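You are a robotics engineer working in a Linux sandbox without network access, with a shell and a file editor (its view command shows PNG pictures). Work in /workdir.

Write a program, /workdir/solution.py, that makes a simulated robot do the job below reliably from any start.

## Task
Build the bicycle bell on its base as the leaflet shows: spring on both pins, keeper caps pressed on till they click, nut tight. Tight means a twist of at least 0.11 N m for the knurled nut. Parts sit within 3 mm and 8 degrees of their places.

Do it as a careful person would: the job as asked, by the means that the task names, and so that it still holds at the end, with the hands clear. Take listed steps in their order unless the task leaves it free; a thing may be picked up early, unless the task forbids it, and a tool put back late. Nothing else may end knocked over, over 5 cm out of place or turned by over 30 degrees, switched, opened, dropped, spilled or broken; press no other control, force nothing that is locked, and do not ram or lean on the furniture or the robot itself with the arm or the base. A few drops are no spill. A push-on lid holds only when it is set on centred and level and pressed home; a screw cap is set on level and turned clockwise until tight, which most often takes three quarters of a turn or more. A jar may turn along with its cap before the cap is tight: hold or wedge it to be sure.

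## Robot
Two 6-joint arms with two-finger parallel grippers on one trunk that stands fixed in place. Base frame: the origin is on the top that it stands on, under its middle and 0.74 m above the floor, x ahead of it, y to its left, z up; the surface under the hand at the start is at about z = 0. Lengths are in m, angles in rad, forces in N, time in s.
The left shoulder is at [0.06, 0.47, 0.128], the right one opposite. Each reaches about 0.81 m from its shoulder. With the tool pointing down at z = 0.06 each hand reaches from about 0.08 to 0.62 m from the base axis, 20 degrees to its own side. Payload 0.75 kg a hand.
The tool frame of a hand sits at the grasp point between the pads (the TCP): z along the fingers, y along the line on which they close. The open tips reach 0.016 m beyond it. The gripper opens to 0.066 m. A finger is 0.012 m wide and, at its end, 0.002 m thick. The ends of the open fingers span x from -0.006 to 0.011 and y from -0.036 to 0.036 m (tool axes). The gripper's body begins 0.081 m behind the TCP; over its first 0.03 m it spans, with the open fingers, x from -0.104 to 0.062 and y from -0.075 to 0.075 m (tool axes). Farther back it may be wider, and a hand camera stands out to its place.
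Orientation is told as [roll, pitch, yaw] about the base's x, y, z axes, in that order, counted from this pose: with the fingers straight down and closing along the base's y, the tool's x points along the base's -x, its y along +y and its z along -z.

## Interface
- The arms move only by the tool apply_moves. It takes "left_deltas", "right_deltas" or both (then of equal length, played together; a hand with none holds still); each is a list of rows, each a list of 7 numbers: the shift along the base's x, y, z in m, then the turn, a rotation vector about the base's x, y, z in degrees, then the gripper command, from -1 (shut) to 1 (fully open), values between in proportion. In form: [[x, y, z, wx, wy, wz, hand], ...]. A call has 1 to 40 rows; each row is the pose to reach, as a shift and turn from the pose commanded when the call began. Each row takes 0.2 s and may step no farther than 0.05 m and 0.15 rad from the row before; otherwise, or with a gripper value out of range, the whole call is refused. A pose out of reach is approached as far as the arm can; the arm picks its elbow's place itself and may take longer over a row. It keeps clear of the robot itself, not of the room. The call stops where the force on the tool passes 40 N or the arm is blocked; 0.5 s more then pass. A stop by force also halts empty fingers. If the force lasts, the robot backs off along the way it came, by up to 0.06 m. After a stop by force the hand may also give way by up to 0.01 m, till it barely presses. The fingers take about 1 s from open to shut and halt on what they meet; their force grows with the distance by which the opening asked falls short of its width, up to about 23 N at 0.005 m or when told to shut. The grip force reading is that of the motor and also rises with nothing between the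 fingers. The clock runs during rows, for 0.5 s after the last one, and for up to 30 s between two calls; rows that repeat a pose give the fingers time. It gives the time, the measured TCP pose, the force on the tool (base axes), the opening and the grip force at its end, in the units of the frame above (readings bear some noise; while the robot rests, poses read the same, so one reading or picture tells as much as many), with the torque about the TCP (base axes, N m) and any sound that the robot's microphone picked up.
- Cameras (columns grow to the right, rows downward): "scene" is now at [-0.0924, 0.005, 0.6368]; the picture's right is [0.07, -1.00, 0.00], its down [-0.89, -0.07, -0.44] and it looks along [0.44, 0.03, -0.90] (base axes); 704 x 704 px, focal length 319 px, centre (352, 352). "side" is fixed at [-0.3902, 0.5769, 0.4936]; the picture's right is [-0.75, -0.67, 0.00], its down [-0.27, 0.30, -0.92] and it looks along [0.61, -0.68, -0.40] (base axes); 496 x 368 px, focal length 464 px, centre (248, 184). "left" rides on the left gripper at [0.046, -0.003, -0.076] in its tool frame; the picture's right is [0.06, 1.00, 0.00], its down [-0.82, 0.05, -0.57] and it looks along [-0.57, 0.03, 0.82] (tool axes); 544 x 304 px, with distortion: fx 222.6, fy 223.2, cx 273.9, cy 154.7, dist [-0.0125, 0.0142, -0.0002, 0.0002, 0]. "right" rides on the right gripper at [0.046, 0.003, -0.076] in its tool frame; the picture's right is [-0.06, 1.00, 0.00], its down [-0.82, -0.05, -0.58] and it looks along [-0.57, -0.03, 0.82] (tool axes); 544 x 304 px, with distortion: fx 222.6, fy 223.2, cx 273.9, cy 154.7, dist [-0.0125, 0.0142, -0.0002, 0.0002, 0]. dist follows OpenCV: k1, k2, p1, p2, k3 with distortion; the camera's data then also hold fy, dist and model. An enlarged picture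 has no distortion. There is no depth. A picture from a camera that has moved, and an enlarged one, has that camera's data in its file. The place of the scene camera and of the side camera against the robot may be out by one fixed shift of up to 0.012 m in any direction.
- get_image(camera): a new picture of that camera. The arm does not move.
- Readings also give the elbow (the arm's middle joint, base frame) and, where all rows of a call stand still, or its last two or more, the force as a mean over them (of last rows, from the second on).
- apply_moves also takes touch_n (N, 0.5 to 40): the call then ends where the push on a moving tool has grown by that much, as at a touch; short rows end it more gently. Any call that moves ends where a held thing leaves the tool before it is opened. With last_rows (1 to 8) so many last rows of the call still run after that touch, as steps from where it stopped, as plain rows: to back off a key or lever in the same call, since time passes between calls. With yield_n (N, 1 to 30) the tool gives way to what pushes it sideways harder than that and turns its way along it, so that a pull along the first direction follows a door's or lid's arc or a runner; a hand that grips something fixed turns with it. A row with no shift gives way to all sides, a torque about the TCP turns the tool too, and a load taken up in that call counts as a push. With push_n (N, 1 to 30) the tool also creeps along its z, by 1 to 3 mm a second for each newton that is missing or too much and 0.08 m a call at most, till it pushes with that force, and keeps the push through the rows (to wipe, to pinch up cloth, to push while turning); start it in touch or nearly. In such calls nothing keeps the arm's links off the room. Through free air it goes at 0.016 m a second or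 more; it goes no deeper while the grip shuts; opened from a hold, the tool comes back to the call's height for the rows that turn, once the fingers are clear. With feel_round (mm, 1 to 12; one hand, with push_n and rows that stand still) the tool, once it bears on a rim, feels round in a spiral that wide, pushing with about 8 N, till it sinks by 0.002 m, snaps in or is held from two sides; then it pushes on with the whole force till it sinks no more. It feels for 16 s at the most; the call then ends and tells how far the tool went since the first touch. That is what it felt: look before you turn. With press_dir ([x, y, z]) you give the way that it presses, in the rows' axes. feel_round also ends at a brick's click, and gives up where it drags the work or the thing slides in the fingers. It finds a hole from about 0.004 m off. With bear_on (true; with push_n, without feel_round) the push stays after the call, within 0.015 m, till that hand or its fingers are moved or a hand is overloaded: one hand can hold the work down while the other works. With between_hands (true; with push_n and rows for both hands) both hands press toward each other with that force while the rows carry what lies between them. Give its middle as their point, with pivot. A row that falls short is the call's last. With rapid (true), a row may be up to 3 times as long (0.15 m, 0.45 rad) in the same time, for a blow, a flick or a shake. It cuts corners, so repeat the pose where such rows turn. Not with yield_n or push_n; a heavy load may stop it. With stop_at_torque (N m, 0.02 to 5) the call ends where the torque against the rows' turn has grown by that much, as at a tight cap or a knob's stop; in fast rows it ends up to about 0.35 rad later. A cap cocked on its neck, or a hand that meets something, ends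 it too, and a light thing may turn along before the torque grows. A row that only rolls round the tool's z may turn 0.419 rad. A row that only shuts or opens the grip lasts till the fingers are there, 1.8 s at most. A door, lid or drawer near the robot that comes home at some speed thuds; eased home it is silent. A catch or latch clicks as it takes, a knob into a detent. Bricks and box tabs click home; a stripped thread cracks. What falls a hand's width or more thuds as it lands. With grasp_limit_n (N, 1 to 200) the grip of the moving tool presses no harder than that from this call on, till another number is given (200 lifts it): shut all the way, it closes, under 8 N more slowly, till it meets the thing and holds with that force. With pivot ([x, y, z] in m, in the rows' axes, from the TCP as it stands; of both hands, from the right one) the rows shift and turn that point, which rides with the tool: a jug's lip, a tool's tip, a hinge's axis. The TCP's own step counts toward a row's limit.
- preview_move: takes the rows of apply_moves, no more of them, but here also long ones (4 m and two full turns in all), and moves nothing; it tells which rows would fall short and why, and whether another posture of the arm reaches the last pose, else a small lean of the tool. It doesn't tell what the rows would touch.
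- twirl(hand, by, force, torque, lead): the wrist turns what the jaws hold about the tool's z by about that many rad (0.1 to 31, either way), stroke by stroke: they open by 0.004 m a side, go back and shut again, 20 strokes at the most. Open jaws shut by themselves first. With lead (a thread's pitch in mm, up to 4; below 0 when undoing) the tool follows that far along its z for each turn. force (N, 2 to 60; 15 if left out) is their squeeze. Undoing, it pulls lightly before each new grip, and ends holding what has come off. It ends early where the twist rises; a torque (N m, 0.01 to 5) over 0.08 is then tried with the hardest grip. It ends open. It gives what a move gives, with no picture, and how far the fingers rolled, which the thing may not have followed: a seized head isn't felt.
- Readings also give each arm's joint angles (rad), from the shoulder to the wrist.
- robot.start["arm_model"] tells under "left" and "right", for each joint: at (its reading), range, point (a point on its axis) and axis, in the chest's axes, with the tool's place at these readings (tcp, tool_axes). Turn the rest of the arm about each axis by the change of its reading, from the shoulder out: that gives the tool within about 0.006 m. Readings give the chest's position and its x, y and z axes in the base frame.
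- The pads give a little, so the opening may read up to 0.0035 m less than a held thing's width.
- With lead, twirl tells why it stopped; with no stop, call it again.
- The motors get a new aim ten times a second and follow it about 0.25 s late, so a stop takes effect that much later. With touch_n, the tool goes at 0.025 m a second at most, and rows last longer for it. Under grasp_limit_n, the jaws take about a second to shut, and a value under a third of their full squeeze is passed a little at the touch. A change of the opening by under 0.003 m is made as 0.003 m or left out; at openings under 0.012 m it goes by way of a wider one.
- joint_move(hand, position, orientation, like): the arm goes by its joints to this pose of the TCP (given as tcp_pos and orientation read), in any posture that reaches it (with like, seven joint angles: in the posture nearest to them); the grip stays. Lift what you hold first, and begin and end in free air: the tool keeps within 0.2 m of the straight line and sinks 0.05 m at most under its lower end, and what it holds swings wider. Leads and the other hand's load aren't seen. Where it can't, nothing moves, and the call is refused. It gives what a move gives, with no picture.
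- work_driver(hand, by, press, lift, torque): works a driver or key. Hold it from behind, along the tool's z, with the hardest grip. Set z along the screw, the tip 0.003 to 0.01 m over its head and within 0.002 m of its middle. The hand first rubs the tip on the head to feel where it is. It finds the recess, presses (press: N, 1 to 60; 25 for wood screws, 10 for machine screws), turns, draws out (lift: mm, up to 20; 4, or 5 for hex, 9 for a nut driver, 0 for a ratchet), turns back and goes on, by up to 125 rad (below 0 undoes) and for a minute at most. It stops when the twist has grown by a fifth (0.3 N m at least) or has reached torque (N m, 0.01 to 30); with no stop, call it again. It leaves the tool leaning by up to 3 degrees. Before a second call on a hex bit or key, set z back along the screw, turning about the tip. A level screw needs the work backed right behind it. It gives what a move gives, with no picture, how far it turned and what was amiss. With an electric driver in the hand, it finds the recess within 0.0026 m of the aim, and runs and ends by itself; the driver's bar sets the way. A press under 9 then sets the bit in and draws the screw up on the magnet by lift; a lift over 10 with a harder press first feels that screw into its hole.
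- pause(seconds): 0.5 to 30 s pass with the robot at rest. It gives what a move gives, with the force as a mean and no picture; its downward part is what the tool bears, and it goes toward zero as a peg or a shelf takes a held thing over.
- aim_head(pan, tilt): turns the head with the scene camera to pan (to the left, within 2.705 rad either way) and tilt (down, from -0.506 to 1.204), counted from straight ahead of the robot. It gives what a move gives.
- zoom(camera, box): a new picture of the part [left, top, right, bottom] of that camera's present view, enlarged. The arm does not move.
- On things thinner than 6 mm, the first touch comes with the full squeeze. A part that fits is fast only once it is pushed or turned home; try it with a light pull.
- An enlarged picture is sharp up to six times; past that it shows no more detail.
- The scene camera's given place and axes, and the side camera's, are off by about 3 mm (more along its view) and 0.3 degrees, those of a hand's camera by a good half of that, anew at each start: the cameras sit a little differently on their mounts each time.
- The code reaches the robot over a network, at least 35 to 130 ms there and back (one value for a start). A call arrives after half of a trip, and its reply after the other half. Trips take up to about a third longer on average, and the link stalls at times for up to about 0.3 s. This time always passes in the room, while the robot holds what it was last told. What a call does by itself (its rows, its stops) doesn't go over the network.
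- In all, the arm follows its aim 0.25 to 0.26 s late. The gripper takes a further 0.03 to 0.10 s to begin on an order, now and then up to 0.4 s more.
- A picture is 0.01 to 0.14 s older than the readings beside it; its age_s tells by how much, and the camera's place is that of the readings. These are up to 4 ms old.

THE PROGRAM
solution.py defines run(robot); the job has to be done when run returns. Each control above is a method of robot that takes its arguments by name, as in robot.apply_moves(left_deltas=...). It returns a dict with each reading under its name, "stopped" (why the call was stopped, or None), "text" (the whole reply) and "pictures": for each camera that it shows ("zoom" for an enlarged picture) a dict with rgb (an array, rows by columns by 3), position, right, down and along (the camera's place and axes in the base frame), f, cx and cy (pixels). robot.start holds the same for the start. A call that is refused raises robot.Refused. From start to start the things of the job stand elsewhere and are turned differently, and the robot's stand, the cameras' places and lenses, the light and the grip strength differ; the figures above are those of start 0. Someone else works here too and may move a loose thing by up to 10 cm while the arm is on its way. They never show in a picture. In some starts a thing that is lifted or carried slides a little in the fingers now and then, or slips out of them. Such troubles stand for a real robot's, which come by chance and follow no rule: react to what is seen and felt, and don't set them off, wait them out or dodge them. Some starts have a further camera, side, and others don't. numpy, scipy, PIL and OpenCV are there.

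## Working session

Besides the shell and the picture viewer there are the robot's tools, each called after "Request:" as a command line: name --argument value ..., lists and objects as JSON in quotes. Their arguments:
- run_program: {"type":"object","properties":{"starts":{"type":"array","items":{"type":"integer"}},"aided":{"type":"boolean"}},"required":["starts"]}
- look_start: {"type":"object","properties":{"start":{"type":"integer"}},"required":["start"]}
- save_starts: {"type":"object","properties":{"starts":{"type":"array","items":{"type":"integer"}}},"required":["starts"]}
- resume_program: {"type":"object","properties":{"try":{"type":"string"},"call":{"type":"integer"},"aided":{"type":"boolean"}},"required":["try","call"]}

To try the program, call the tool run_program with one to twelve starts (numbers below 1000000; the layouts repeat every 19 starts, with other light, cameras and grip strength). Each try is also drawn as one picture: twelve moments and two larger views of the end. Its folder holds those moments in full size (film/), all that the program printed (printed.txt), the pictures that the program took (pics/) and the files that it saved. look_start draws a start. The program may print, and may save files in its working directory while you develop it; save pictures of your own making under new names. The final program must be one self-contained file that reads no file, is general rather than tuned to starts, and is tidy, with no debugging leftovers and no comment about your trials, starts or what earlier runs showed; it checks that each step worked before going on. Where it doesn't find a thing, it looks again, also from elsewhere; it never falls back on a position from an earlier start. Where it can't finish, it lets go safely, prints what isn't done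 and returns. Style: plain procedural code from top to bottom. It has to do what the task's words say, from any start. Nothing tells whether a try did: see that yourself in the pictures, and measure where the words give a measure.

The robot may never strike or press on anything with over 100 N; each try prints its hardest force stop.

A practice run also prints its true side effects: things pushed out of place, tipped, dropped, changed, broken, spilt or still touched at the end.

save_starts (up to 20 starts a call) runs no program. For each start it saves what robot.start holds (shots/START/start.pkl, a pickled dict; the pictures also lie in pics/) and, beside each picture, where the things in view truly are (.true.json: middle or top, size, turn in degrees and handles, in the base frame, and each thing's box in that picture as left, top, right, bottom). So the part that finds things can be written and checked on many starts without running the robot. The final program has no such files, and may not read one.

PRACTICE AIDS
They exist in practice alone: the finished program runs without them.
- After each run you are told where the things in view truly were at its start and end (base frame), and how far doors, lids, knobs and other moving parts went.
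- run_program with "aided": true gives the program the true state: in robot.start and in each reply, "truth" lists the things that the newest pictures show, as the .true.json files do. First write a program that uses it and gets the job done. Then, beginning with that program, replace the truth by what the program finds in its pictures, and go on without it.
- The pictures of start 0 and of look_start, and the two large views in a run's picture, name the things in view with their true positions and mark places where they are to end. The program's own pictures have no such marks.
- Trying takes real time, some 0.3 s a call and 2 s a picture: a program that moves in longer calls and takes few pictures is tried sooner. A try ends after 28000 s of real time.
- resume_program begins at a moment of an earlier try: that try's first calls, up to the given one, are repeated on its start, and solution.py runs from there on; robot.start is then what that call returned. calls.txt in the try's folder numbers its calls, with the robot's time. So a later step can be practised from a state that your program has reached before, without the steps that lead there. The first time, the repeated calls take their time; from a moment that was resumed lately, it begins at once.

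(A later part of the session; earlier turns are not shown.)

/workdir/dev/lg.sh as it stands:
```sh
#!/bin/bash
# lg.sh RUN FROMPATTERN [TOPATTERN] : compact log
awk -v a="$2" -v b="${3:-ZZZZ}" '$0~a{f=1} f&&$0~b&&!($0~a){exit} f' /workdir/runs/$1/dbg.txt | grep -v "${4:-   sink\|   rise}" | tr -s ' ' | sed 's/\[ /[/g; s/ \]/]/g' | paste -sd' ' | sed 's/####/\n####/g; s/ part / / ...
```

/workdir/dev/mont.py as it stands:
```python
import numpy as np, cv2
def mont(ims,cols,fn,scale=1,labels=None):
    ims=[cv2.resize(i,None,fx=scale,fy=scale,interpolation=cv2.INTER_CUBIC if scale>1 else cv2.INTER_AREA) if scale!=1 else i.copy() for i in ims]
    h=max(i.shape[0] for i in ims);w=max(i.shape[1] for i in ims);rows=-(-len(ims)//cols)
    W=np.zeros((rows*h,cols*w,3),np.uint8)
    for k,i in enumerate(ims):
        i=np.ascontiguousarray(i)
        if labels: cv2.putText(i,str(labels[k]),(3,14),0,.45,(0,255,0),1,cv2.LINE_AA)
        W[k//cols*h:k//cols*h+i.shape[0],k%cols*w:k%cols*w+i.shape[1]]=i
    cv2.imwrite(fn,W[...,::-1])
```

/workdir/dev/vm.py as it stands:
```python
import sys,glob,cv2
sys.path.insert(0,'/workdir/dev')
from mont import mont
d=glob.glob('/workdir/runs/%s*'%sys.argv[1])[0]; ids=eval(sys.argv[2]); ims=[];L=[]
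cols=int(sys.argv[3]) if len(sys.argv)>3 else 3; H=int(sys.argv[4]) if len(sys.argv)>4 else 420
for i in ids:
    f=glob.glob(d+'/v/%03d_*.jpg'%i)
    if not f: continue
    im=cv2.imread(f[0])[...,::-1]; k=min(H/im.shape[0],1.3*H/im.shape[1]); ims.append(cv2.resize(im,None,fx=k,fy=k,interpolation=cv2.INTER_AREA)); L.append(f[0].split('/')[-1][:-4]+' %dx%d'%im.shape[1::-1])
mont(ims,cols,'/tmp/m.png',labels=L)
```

```bash
cd /workdir; dev/lg.sh 017_start16 "checkpoint.*spring" "checkpoint.*gear" ; echo; dev/lg.sh 017_start16 "checkpoint.*dome"; echo; dev/lg.sh 017_start18 "checkpoint.*spring" ; echo;  dev/lg.sh 017_start13 "checkpoint.*dome"; echo; dev/lg.sh 017_start6 "checkpoint.*dome"; grep seek runs/017_start16/dbg.txt
```

```text
#### checkpoint 105 spring t=101 == plan spring 0.79 left 12.0 travel left 0.04 0.04 2.5 [28.36 47.4] v22 spring 0.32 [-4.36 -4.64 3.32 -0.71 -0.1 -2.35] v23 spring 0.32 [1.17 0.24 0.86 0.37 -0.43 2.57] v24 spring 0.32 [0.26 -0.3 -0.4 1.29 0.74 0.28] shut 39.4 v25 spring 0.36 [-0.78 0.55 0.59 -0.4 3.26 0.3] v26 spring 0.32 [0.41 -0.06 0.12 0.51 -3.57 -0.09] travel left 0.04 0.04 3.0 [35.87 16.06] v27 spring 0.33 [-0.12 -0.07 0.17 0.33 4.86 0.08] v28 stand 0.51 [0.55 -0.65 2.03 0.61 0.45 -0.93] v29 dish 0.64 [0.05 0.06 -0.15 0.04 -0.39 0.11] [-2.69 -9.89 -0.11] [2.15 -3.33 -5.09] v30 lever 0.56 [0.73 0.19 -2.59 -0.83 -0.92 -0.45] at [-2.54 2.39 76.35 0.44 5.04 2.21] v31 spring 0.31 [0.14 0.17 -0.47 0.42 0.13 0.19] v32 dish 0.59 [-0.18 0.15 -0.64 -0.25 -0.02 0.52] [-2.1 -9.85 0.15] [1.77 -3.27 -5.18] v33 lever 0.53 [0.08 0.06 0.6 -0.27 -0.24 0.2] at [-1.11 2.16 25.58 1.64 0.32 -0.15] v34 spring 0.32 [0.15 0.07 -0.33 0.48 0.15 0.06] v35 dish 0.59 [0.09 0.25 -0.24 -0. 0.06 0.3] [-1.89 -10.05 0.8] [1.8 -3.03 -5.71] v36 lever 0.55 [0.03 -0.02 0.36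 -0.33 -0.2 -0.34] at [-0.49 0.35 11.95 1.19 0.22 -0.3] seated True [0.02 -0.27 2.74 0.51 0.18 -0.32] open True [-0.1 0.1 -0.1] v37 stand 0.43 [-0.12 -0.81 -0.03 -0.13 0.48 -0.55] v38 dish 0.6 [0.04 -0.04 -0.13 -0.01 -0.38 0.01] [-2.6 -9.74 0.92] [2.35 -3.04 -5.47] v39 spring 0.28 [0.04 0. -3.94 0.45 0.64 -0.03] TRUTH bell yaw -89.9 lever [0.211, 0.02] z[0.078, 0.095] y-89 t0; spring [0.201, -0.011] z[0.078, 0.084] y-96 t0


#### checkpoint 628 dome t=491 == plan dome 0.03 right 0.0 travel right 0 0.02 0.44 [11.86 47.94] v144 dome 0.56 [-3.83 -0.88 1.34 -0.07 0.06 -0.64] v145 dome 0.58 [0.34 0.21 0.58 0.22 -0.18 -0.52] v146 dome 0.59 [0.07 0.17 -0.17 0.08 -0.19 0.4] shut 21.5 v147 dome 0.64 [0.32 0.12 -0.21 -0.38 0.09 0.01] v148 dome 0.6 [0.07 0.35 0.54 0.48 -0.25 2.26] travel right 0.04 0.04 3.0 [34.91 37.84] v149 stand 0.53 [-1.54 -2.71 -0.34 -0.48 0.7 -0.09] v150 dish 0.62 [0.13 0.02 -0.38 0.27 -0.44 0.34] [6.21 -3.29 -2.14] [-3.03 0.95 3.61] travel right 0 0.02 3.0 [52.59 28.1] v151 dome 0.61 [0.05 0.18 0.42 -0.26 -0.23 -0.28] v152 stand 0.46 [0.13 -0.43 -2.03 -0.26 -0.58 0.33] at [0.28 -1.19 88.4 -0. 1.65 -0.85] v153 dome 0.63 [-0.03 -0.33 -0.17 0.11 -0.02 -0.99] v154 stand 0.52 [-0.63 0.19 -0.41 -0.02 0.05 0.19] at [0.51 -1.12 35.07 -0.17 0.24 -1.06] v155 dome 0.63 [-0.09 0.13 0.06 -0. -0.01 -0.68] v156 stand 0.44 [-0.53 1.3 2.54 -0.15 0.05 -0.1] at [1.11 -1.51 19.97 0.52 -0.15 -0.83] seated True [1.98 -1.21 1.05 1.15 -0.73 -1.09] open True [-1.75 0.43 -1.39] v157 stand 0.44 [-0.61 1.12 3.95 0.03 -0.11 0.25] v158 dome 0.58 [-0.04 -1.46 -3.74 -0.44 1.04 1.52] sits dome [2.27 -2.17 -2.69] 0 0.78 TRUTH bell yaw -89.9 lever [0.211, 0.02] z[0.078, 0.095] y-89 t0; spring [0.201, -0.011] z[0.078, 0.084] y-96 t0; gear [0.241, -0.01] z[0.078, 0.087] y-148 t0; rotor [0.22, -0.01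] z[0.078, 0.104] y-90 t0; ring [0.22, 0.011] z[0.092, 0.095] y-2 t0; ring [0.22, -0.031] z[0.092, 0.095] y-46 t0; dome [0.219, -0.01] z[0.088, 0.123] y-113 t0; cap [0.22, 0.011] z[0.096, 0.104] y-77 t0; cap [0.22, -0.031] z[0.096, 0.104] y-52 t0 
#### checkpoint 697 nut t=541


#### checkpoint 109 spring t=101 == plan spring 0.52 left 12.0 travel left 0.2 0.2 -0.71 [26.76 39.47] v22 spring 0.36 [-4.3 -0.09 -1.13 -0.04 0.1 1.37] v23 spring 0.27 [0.01 -0.22 0.22 -0.89 0.24 -1.3]


#### checkpoint 688 dome t=583 == plan dome 0.66 right -24.0 travel right 0.04 0.04 3.0 [20.36 39.52] v153 dome 0.63 [-2.36 -3.39 3.39 -1.05 1.9 -0.42] v154 dome 0.66 [0.72 0.34 -0.07 -0.36 -0.05 0.16] v155 dome 0.65 [0.37 0.45 0.15 -0.25 -0.03 0.31] shut 22.7 v156 dome 0.62 [-0.39 0.01 0.18 0.17 -0.12 -0.57] v157 dome 0.64 [-0.39 -0.04 0.39 -0.1 0.49 0.12] travel right 0.04 0.1 3.0 [25.41 38.61] REPLY stopped in row 7 (right hand): the held thing left the tool; the commanded pose is now the measured one stopped in row 7 (right hand): the held thing left the tool; the commanded pose is now the measured one v158 stand 0.17 [2.72 -1.28 -10.9 -0.53 -0.87 0.49] travel right 0.04 0.1 3.0 [47.95 31.73]


#### checkpoint 735 dome t=639 == plan dome 0.78 right -24.0 travel right 0.04 0.1 3.0 [17.27 38.53] v161 dome 0.5 [-0.04 -0.66 0.42 1.99 0.78 0.1] v162 dome 0.55 [-0.44 -0.94 -0.37 -1.5 0.25 0.09] v163 dome 0.55 [0.02 -0.14 -0.21 -0.22 0.11 0.1] shut 23.1 v164 dome 0.62 [-0.52 0.1 0.11 -0.02 0. 0.06] v165 dome 0.64 [0.24 -0.18 -0.2 0.08 -0.2 0.29] travel right 0.1 0.04 3.0 [30.2 40.09] v166 stand 0.45 [0.31 0.3 3.94 0.04 0.01 1.89] v167 dish 0.61 [-0.04 0.03 -0.09 -0.06 0.01 0.] [0.34 3.15 -0.69] [2.27 -0.04 -3.21] travel right 0.04 0.04 1.67 [19.8 32.61] v168 dome 0.67 [-0.2 0.06 -0.08 0.08 0.32 -0.33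] v169 stand 0.16 [0.61 0.53 0.47 -0.03 -0. -0.01] at [-4.87 -1.7 39.96 -1.87 -0.44 -0.49] v170 dome 0.65 [-0.29 -0.06 0.16 -0.04 -0.01 -0.18] v171 stand 0.22 [0.5 0.6 0.47 -0.03 -0. -0.] at [-2.35 -1.9 33.55 -1.93 -0.46 -0.64] v172 dome 0.62 [0.27 0.18 -0.11 0.07 -0.07 0.12] v173 stand 0.17 [0.69 0.15 -0.69 -0.01 0. -0.01] at [1.46 0.36 21.41 -0.95 -0.06 0.17] seated False [-4.21 -2.41 17.33 -0.09 -0.51 -0.03] v174 dome 0.68 [-0.7 -0.24 0.64 -0.63 1.38 0.08] v175 stand 0.02 [0.87 1.01 0.14 0.01 0. -0.] at [-4.48 -1.59 59.05 -0.5 0.94 -0.28] v176 dome 0.69 [-0.31 -0.41 -0.42 -0.16 0.08 0.4] v177 stand 0.07 [-0.23 1.37 1.52 -0.02 0. -0.02] at [-0.48 -0.91 32.88 -0.16 0.07 0.6] v178 dome 0.66 [0.08 -0.27 -0.06 -0.03 0.01 0.24] v179 stand 0.15 [1.12 1.96 3.12 -0.15 -0.01 -0.01] at [0.46 -0.49 24.14 0.49 -0.13 0.33] seated False [-3.56 -5.63 20.25 0.44 -0.42 -0.07] v180 dome 0.69 [-0.01 0.41 0.2 0.04 0.19 0.46] v181 stand 0.01 [2.83 0.15 2. -0.01 -0. 0.01] at [-2.93 -3.83 65.74 1.09 -0.37 0.32] v182 dome 0.69 [-0.31 -0.23 0.1 -0.1 0.07 -0.18] v183 stand 0.14 [-0.44 0.05 -0.26 0.01 0. 0.01] at [-0.29 -3.18 34.41 -1.12 -0. -0.5] v184 dome 0.66 [0.2 0.27 -0.32 -0.01 0.04 0.31] v185 stand 0.17 [-0.43 2.23 2.7 -0.17 -0.01 -0.05] at [0.53 0.23 22.98 -0.22 0.02 0.47] seated False [-5.78 -4.99 17.41 0.51 -0.3 -0.01]
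  seek rotor scene [138.96 -68.83  10.  ] 0.68 0.58
  seek dome scene [  82.75 -146.95   10.  ] 2.64 0.58
  seek dome scene [  82.77 -146.87   10.  ] 2.65 0.58
  seek nut scene [204.29 -33.81  10.  ] 0.43 0.43
  seek nut scene [-57.95 501.16  10.  ] 3.65 0.01
  seek nut scene [-56.09 414.91  10.  ] 2.66 0.09
  seek nut scene [-32.75 328.62  10.  ] 0.85 0.04
  seek nut scene [-51.69 333.82  10.  ] 0.57 0.05
  seek nut scene [ -3.58 353.63  10.  ] 0.33 0.17
  seek nut scene [ 189.81 -405.61   10.  ] 3.2 0.49
  seek nut scene [ -55.69 -418.52   10.  ] 2.19 0.08
  seek nut scene [ -56.13 -511.42   10.  ] 2.16 0.01
```

```bash
cd /workdir; python dev/vm.py 017_start16 "[24,26,34,39,149,154,156,157,158]" 3 400; cp /tmp/m.png /tmp/m1.png; python dev/vm.py 017_start6 "[166,169,173]" 3 400; grep -h "TRUTH" runs/017_start6/dbg.txt | cut -c1-330 | tail -5
```

```text
  TRUTH bell yaw -90.1 lever [0.261, 0.07] z[0.078, 0.095] y-89 t0; spring [0.252, 0.039] z[0.078, 0.084] y-95 t0; gear [0.29, 0.04] z[0.078, 0.087] y-64 t0; rotor [0.27, 0.04] z[0.078, 0.104] y-89 t0
  TRUTH bell yaw -90.1 lever [0.261, 0.07] z[0.078, 0.095] y-89 t0; spring [0.252, 0.039] z[0.078, 0.084] y-95 t0; gear [0.29, 0.04] z[0.078, 0.087] y-64 t0; rotor [0.27, 0.04] z[0.077, 0.105] y-90 t2; ring [0.27, 0.019] z[0.091, 0.094] y113 t2
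  TRUTH bell yaw -90.1 lever [0.261, 0.07] z[0.078, 0.095] y-89 t0; spring [0.252, 0.039] z[0.078, 0.084] y-95 t0; gear [0.29, 0.04] z[0.078, 0.087] y-64 t0; rotor [0.27, 0.04] z[0.078, 0.104] y-90 t0; ring [0.27, 0.019] z[0.092, 0.095] y112 t0; ring [0.27, 0.061] z[0.092, 0.095] y161 t0
  TRUTH bell yaw -90.1 lever [0.261, 0.07] z[0.078, 0.095] y-89 t0; spring [0.252, 0.039] z[0.078, 0.084] y-95 t0; gear [0.29, 0.04] z[0.078, 0.087] y-64 t0; rotor [0.27, 0.04] z[0.078, 0.104] y-82 t0; ring [0.274, 0.02] z[0.092, 0.095] y118 t0; ring [0.267, 0.061] z[0.092, 0.095] y169 t0; cap [0.273, 0.019] z[0.096, 0.104] y157
  TRUTH bell yaw -90.1 lever [0.261, 0.07] z[0.078, 0.095] y-89 t0; spring [0.252, 0.039] z[0.078, 0.084] y-95 t0; gear [0.29, 0.04] z[0.078, 0.087] y-64 t0; rotor [0.27, 0.04] z[0.078, 0.104] y-78 t0; ring [0.275, 0.02] z[0.092, 0.095] y122 t0; ring [0.266, 0.061] z[0.092, 0.095] y172 t0; cap [0.275, 0.019] z[0.096, 0.104] y160
```

View /tmp/m1.png

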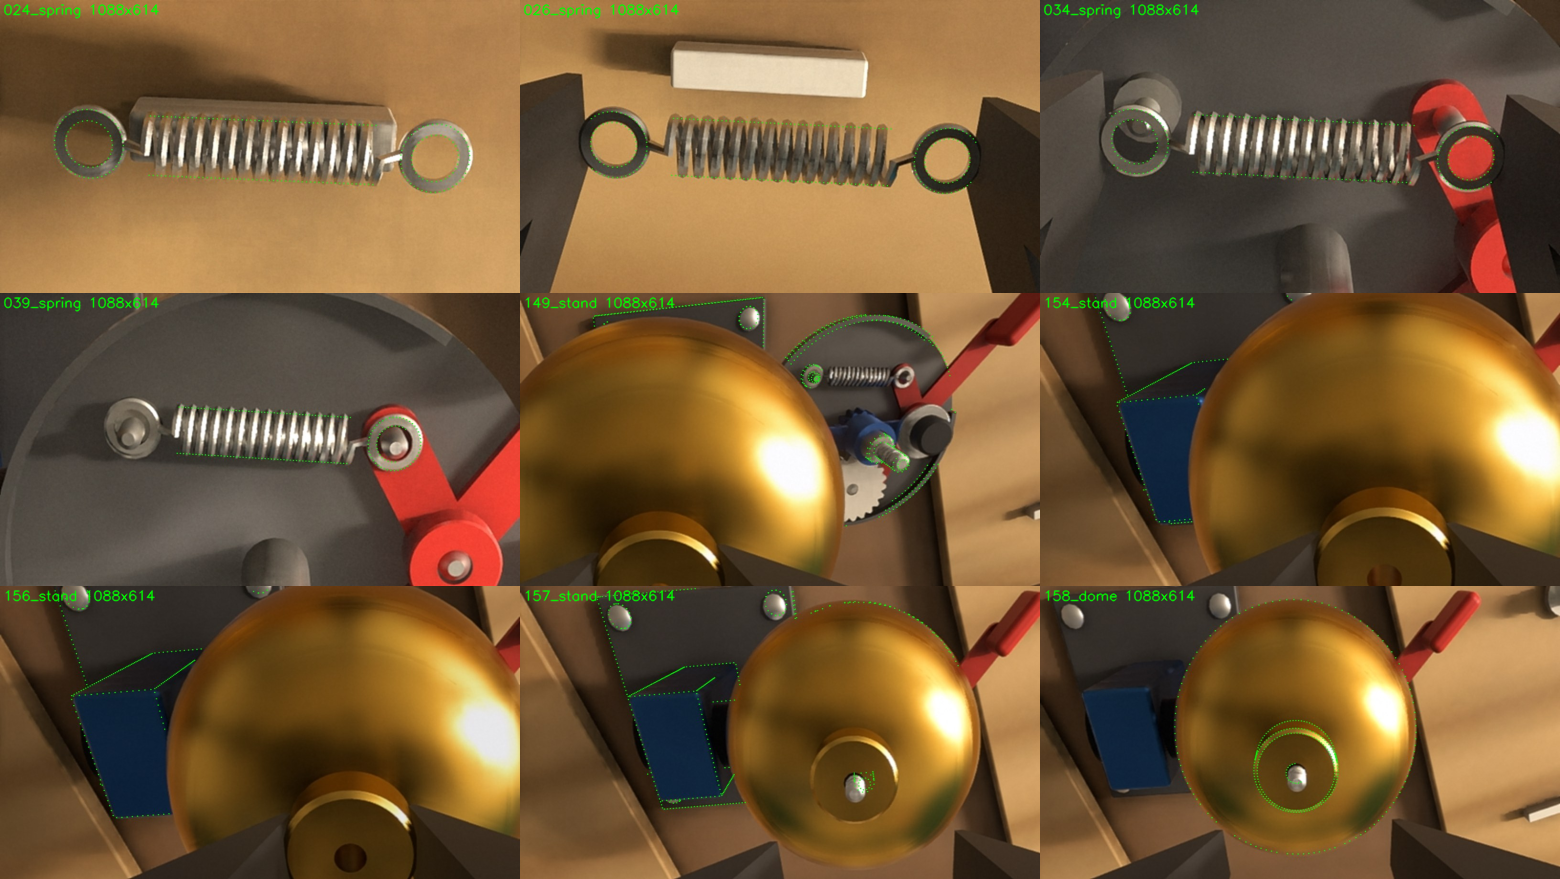

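View /tmp/m.png

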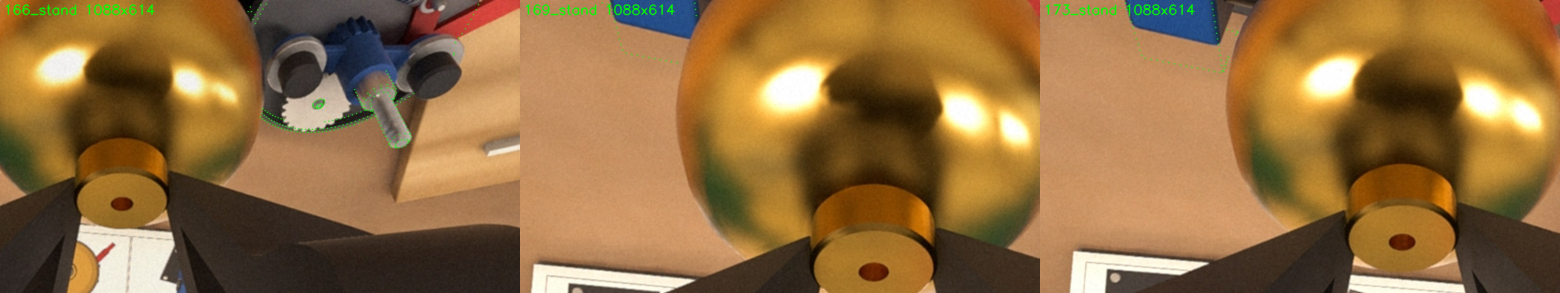

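```bash
cd /workdir; cat > /tmp/w.py <<'EOF'
import re,glob,numpy as np
np.set_printoptions(precision=2,suppress=True,linewidth=170)
for f in sorted(glob.glob('/workdir/runs/017_*/dbg.txt')):
    L=open(f).read().split('\n'); rows=[]
    for l in L:
        if 'press' in l: break
        m=re.match(r'\s+sink (\S+) \[(.*?)\] \[(.*?)\] W (.*)',l)
        if m: rows.append([float(m[1]),*map(float,m[2].split()),*map(float,m[4].split())])
    R=np.array(rows); lead=R[:,4]/R[:,7]; mv=R[:,5]/R[:,7]
    print(f,len(R))
    if len(R)>100:
        for a in np.arange(-6,6,.75):
            k=(lead>=a)&(lead<a+.75)
            if k.sum(): print('  lead %.2f n %d move %.2f sd %.2f'%(a+.375,k.sum(),mv[k].mean(),mv[k].std()))
EOF
python /tmp/w.py; grep -A40 "plan gear" runs/017_start6/dbg.txt | grep -c sink; awk '/plan gear/{f=1} /plan rotor/{exit} f' runs/017_start6/dbg.txt | grep "sink\|  at\|seated" | tail -36 | cut -c1-100
```

```text
/workdir/runs/017_start13/dbg.txt 286
  lead -5.62 n 9 move -0.60 sd 0.84
  lead -4.88 n 15 move -0.65 sd 1.23
  lead -4.12 n 14 move -0.61 sd 0.83
  lead -3.38 n 13 move -0.55 sd 0.83
  lead -2.62 n 18 move 0.05 sd 0.82
  lead -1.88 n 17 move -0.19 sd 0.45
  lead -1.12 n 28 move 0.03 sd 0.84
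  lead -0.38 n 28 move 0.03 sd 0.43
  lead 0.38 n 35 move 0.21 sd 1.54
  lead 1.12 n 13 move 0.13 sd 0.31
  lead 1.88 n 14 move 0.84 sd 1.02
  lead 2.62 n 16 move 1.58 sd 1.75
  lead 3.38 n 11 move 1.31 sd 1.15
  lead 4.12 n 4 move 1.40 sd 1.03
  lead 4.88 n 3 move 2.80 sd 1.83
  lead 5.62 n 4 move 4.49 sd 2.73
/workdir/runs/017_start16/dbg.txt 252
  lead -5.62 n 4 move -2.35 sd 1.07
  lead -4.88 n 13 move -0.82 sd 0.85
  lead -4.12 n 10 move -0.52 sd 0.80
  lead -3.38 n 8 move -0.56 sd 0.53
  lead -2.62 n 19 move -0.29 sd 0.48
  lead -1.88 n 19 move -0.42 sd 0.59
  lead -1.12 n 32 move -0.21 sd 0.52
  lead -0.38 n 29 move 0.13 sd 0.49
  lead 0.38 n 37 move 0.06 sd 0.63
  lead 1.12 n 12 move 0.42 sd 0.54
  lead 1.88 n 14 move 0.32 sd 0.60
  lead 2.62 n 8 move 0.91 sd 0.82
  lead 3.38 n 12 move 1.75 sd 1.73
  lead 4.12 n 3 move 2.29 sd 1.18
  lead 4.88 n 8 move 3.06 sd 1.45
  lead 5.62 n 7 move 2.65 sd 0.93
/workdir/runs/017_start18/dbg.txt 38
/workdir/runs/017_start6/dbg.txt 311
  lead -5.62 n 5 move -1.34 sd 1.29
  lead -4.88 n 8 move -2.21 sd 1.07
  lead -4.12 n 12 move -1.02 sd 1.24
  lead -3.38 n 11 move -0.17 sd 0.93
  lead -2.62 n 15 move -0.58 sd 0.57
  lead -1.88 n 28 move -0.01 sd 0.74
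  lead -1.12 n 46 move 0.03 sd 0.41
  lead -0.38 n 29 move 0.02 sd 0.48
  lead 0.38 n 37 move 0.01 sd 0.66
  lead 1.12 n 28 move 0.43 sd 1.03
  lead 1.88 n 16 move 0.29 sd 0.83
  lead 2.62 n 6 move 1.18 sd 0.76
  lead 3.38 n 12 move 0.81 sd 0.92
  lead 4.12 n 8 move 1.44 sd 0.72
  lead 4.88 n 8 move 1.88 sd 1.45
  lead 5.62 n 5 move 2.41 sd 2.02
15
   sink 2.8 [-1.13 -0.52 -6.66] [ 0.41  0.36 -0.11] W -1.33 -0.16 -2.16 0.483
   sink 2.3 [-1.38 -0.27 -6.76] [ 0.54  0.37 -0.08] W -1.17 -0.23 -0.00 0.483
   sink 2.4 [-1.61 -0.39 -5.16] [ 0.69  0.43 -0.11] W -0.65 0.13 0.29 0.483
   sink 2.0 [ 0.32 -0.46 -0.25] [ 0.29  0.23 -0.03] W -1.17 0.07 -0.40 0.483
   sink 3.6 [  0.86  -0.24 -10.15] [0.09 0.07 0.  ] W -0.40 -0.03 0.66 0.483
   sink 3.6 [-0.37 -0.33 -6.96] [0.5  0.27 0.04] W -0.38 0.09 0.00 0.483
   sink 2.5 [-0.42 -0.41 -6.56] [0.5  0.27 0.04] W -0.47 0.09 0.00 0.483
  seated False [ 0.55 -0.14  6.84 -0.5  -0.27 -0.04]
  at [ 0.56 -1.79 43.51 -0.52 -0.44  0.01]
   sink 5.7 [ -2.02   0.42 -16.83] [ 0.67  0.5  -0.04] W 1.67 -0.05 1.03 0.483
   sink 5.9 [ -0.84  -0.49 -14.03] [ 0.45  0.29 -0.  ] W 2.14 0.94 0.42 0.483
   sink 4.9 [ 0.55 -0.01 -9.62] [ 0.2   0.02 -0.02] W -0.67 -0.44 -1.87 0.483
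   sink 4.0 [ 1.13 -0.01 -5.32] [ 0.17  0.1  -0.07] W 0.58 -0.02 0.81 0.483
   sink 5.3 [-0.79  0.07 -3.63] [ 0.55  0.24 -0.03] W 0.59 -0.07 -0.02 0.483
   sink 3.6 [ 0.33 -0.06  0.67] [0.4  0.19 0.  ] W 0.84 0.13 0.19 0.483
  at [-0.61  1.24 29.02 -0.09 -0.07  0.25]
   sink 4.8 [ -0.01  -0.27 -14.13] [ 0.47  0.21 -0.32] W 0.51 0.22 -0.29 0.483
   sink 4.9 [ -0.15  -0.31 -13.63] [0.48 0.22 0.02] W -0.25 0.04 -0.54 0.483
   sink 4.8 [ -0.49  -0.65 -10.74] [ 0.58  0.43 -0.04] W -0.57 0.30 -0.28 0.483
   sink 3.8 [-0.14  0.49 -7.03] [0.1  0.2  0.05] W -1.90 -1.16 -1.03 0.483
   sink 3.0 [-0.34  0.52 -5.33] [0.05 0.1  0.05] W 1.45 -0.01 2.19 0.483
   sink 3.0 [-0.8   0.19 -3.73] [0.2  0.15 0.02] W 1.77 0.34 0.31 0.483
   sink 3.7 [0.49 0.1  1.08] [-0.05  0.02  0.07] W 0.96 0.09 -0.47 0.483
  at [-0.97  1.95 15.02  0.34  0.19 -0.02]
   sink 2.4 [ 1.84 -0.04 -7.52] [-0.24 -0.1   0.11] W -0.01 -0.06 -0.51 0.483
   sink 2.6 [ 1.28 -0.26 -6.22] [-0.29 -0.21  0.  ] W 0.11 0.25 0.07 0.483
   sink 2.2 [-0.04 -0.17 -5.52] [ 0.03 -0.05 -0.06] W -0.64 -0.09 -0.51 0.483
   sink 2.0 [-1.12 -0.32 -5.02] [ 0.23  0.12 -0.04] W -0.48 0.14 0.08 0.483
   sink 2.0 [-1.79 -0.23 -2.93] [ 0.35  0.25 -0.12] W -1.04 -0.11 -0.42 0.483
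   sink 2.0 [-0.55 -0.15 -0.02] [ 0.2   0.06 -0.15] W -0.89 -0.04 0.04 0.483
   sink 2.7 [ 0.2  -0.11 -6.52] [ 0.08  0.06 -0.07] W -0.38 0.01 0.39 0.483
   sink 2.5 [-0.07 -0.19 -5.82] [ 0.08  0.06 -0.07] W -0.39 0.08 0.00 0.483
   sink 2.5 [-0.39 -0.26 -3.72] [ 0.23  0.11 -0.21] W -0.47 0.08 0.00 0.483
   sink 2.5 [-0.6  -0.19 -2.03] [ 0.27  0.21 -0.22] W -0.55 -0.10 0.00 0.483
   sink 2.0 [-0.08 -0.48 -0.33] [ 0.28  0.22 -0.1 ] W -0.45 0.29 0.00 0.483
  seated True [ 0.43  0.16  0.72 -0.33 -0.19  0.11]
```

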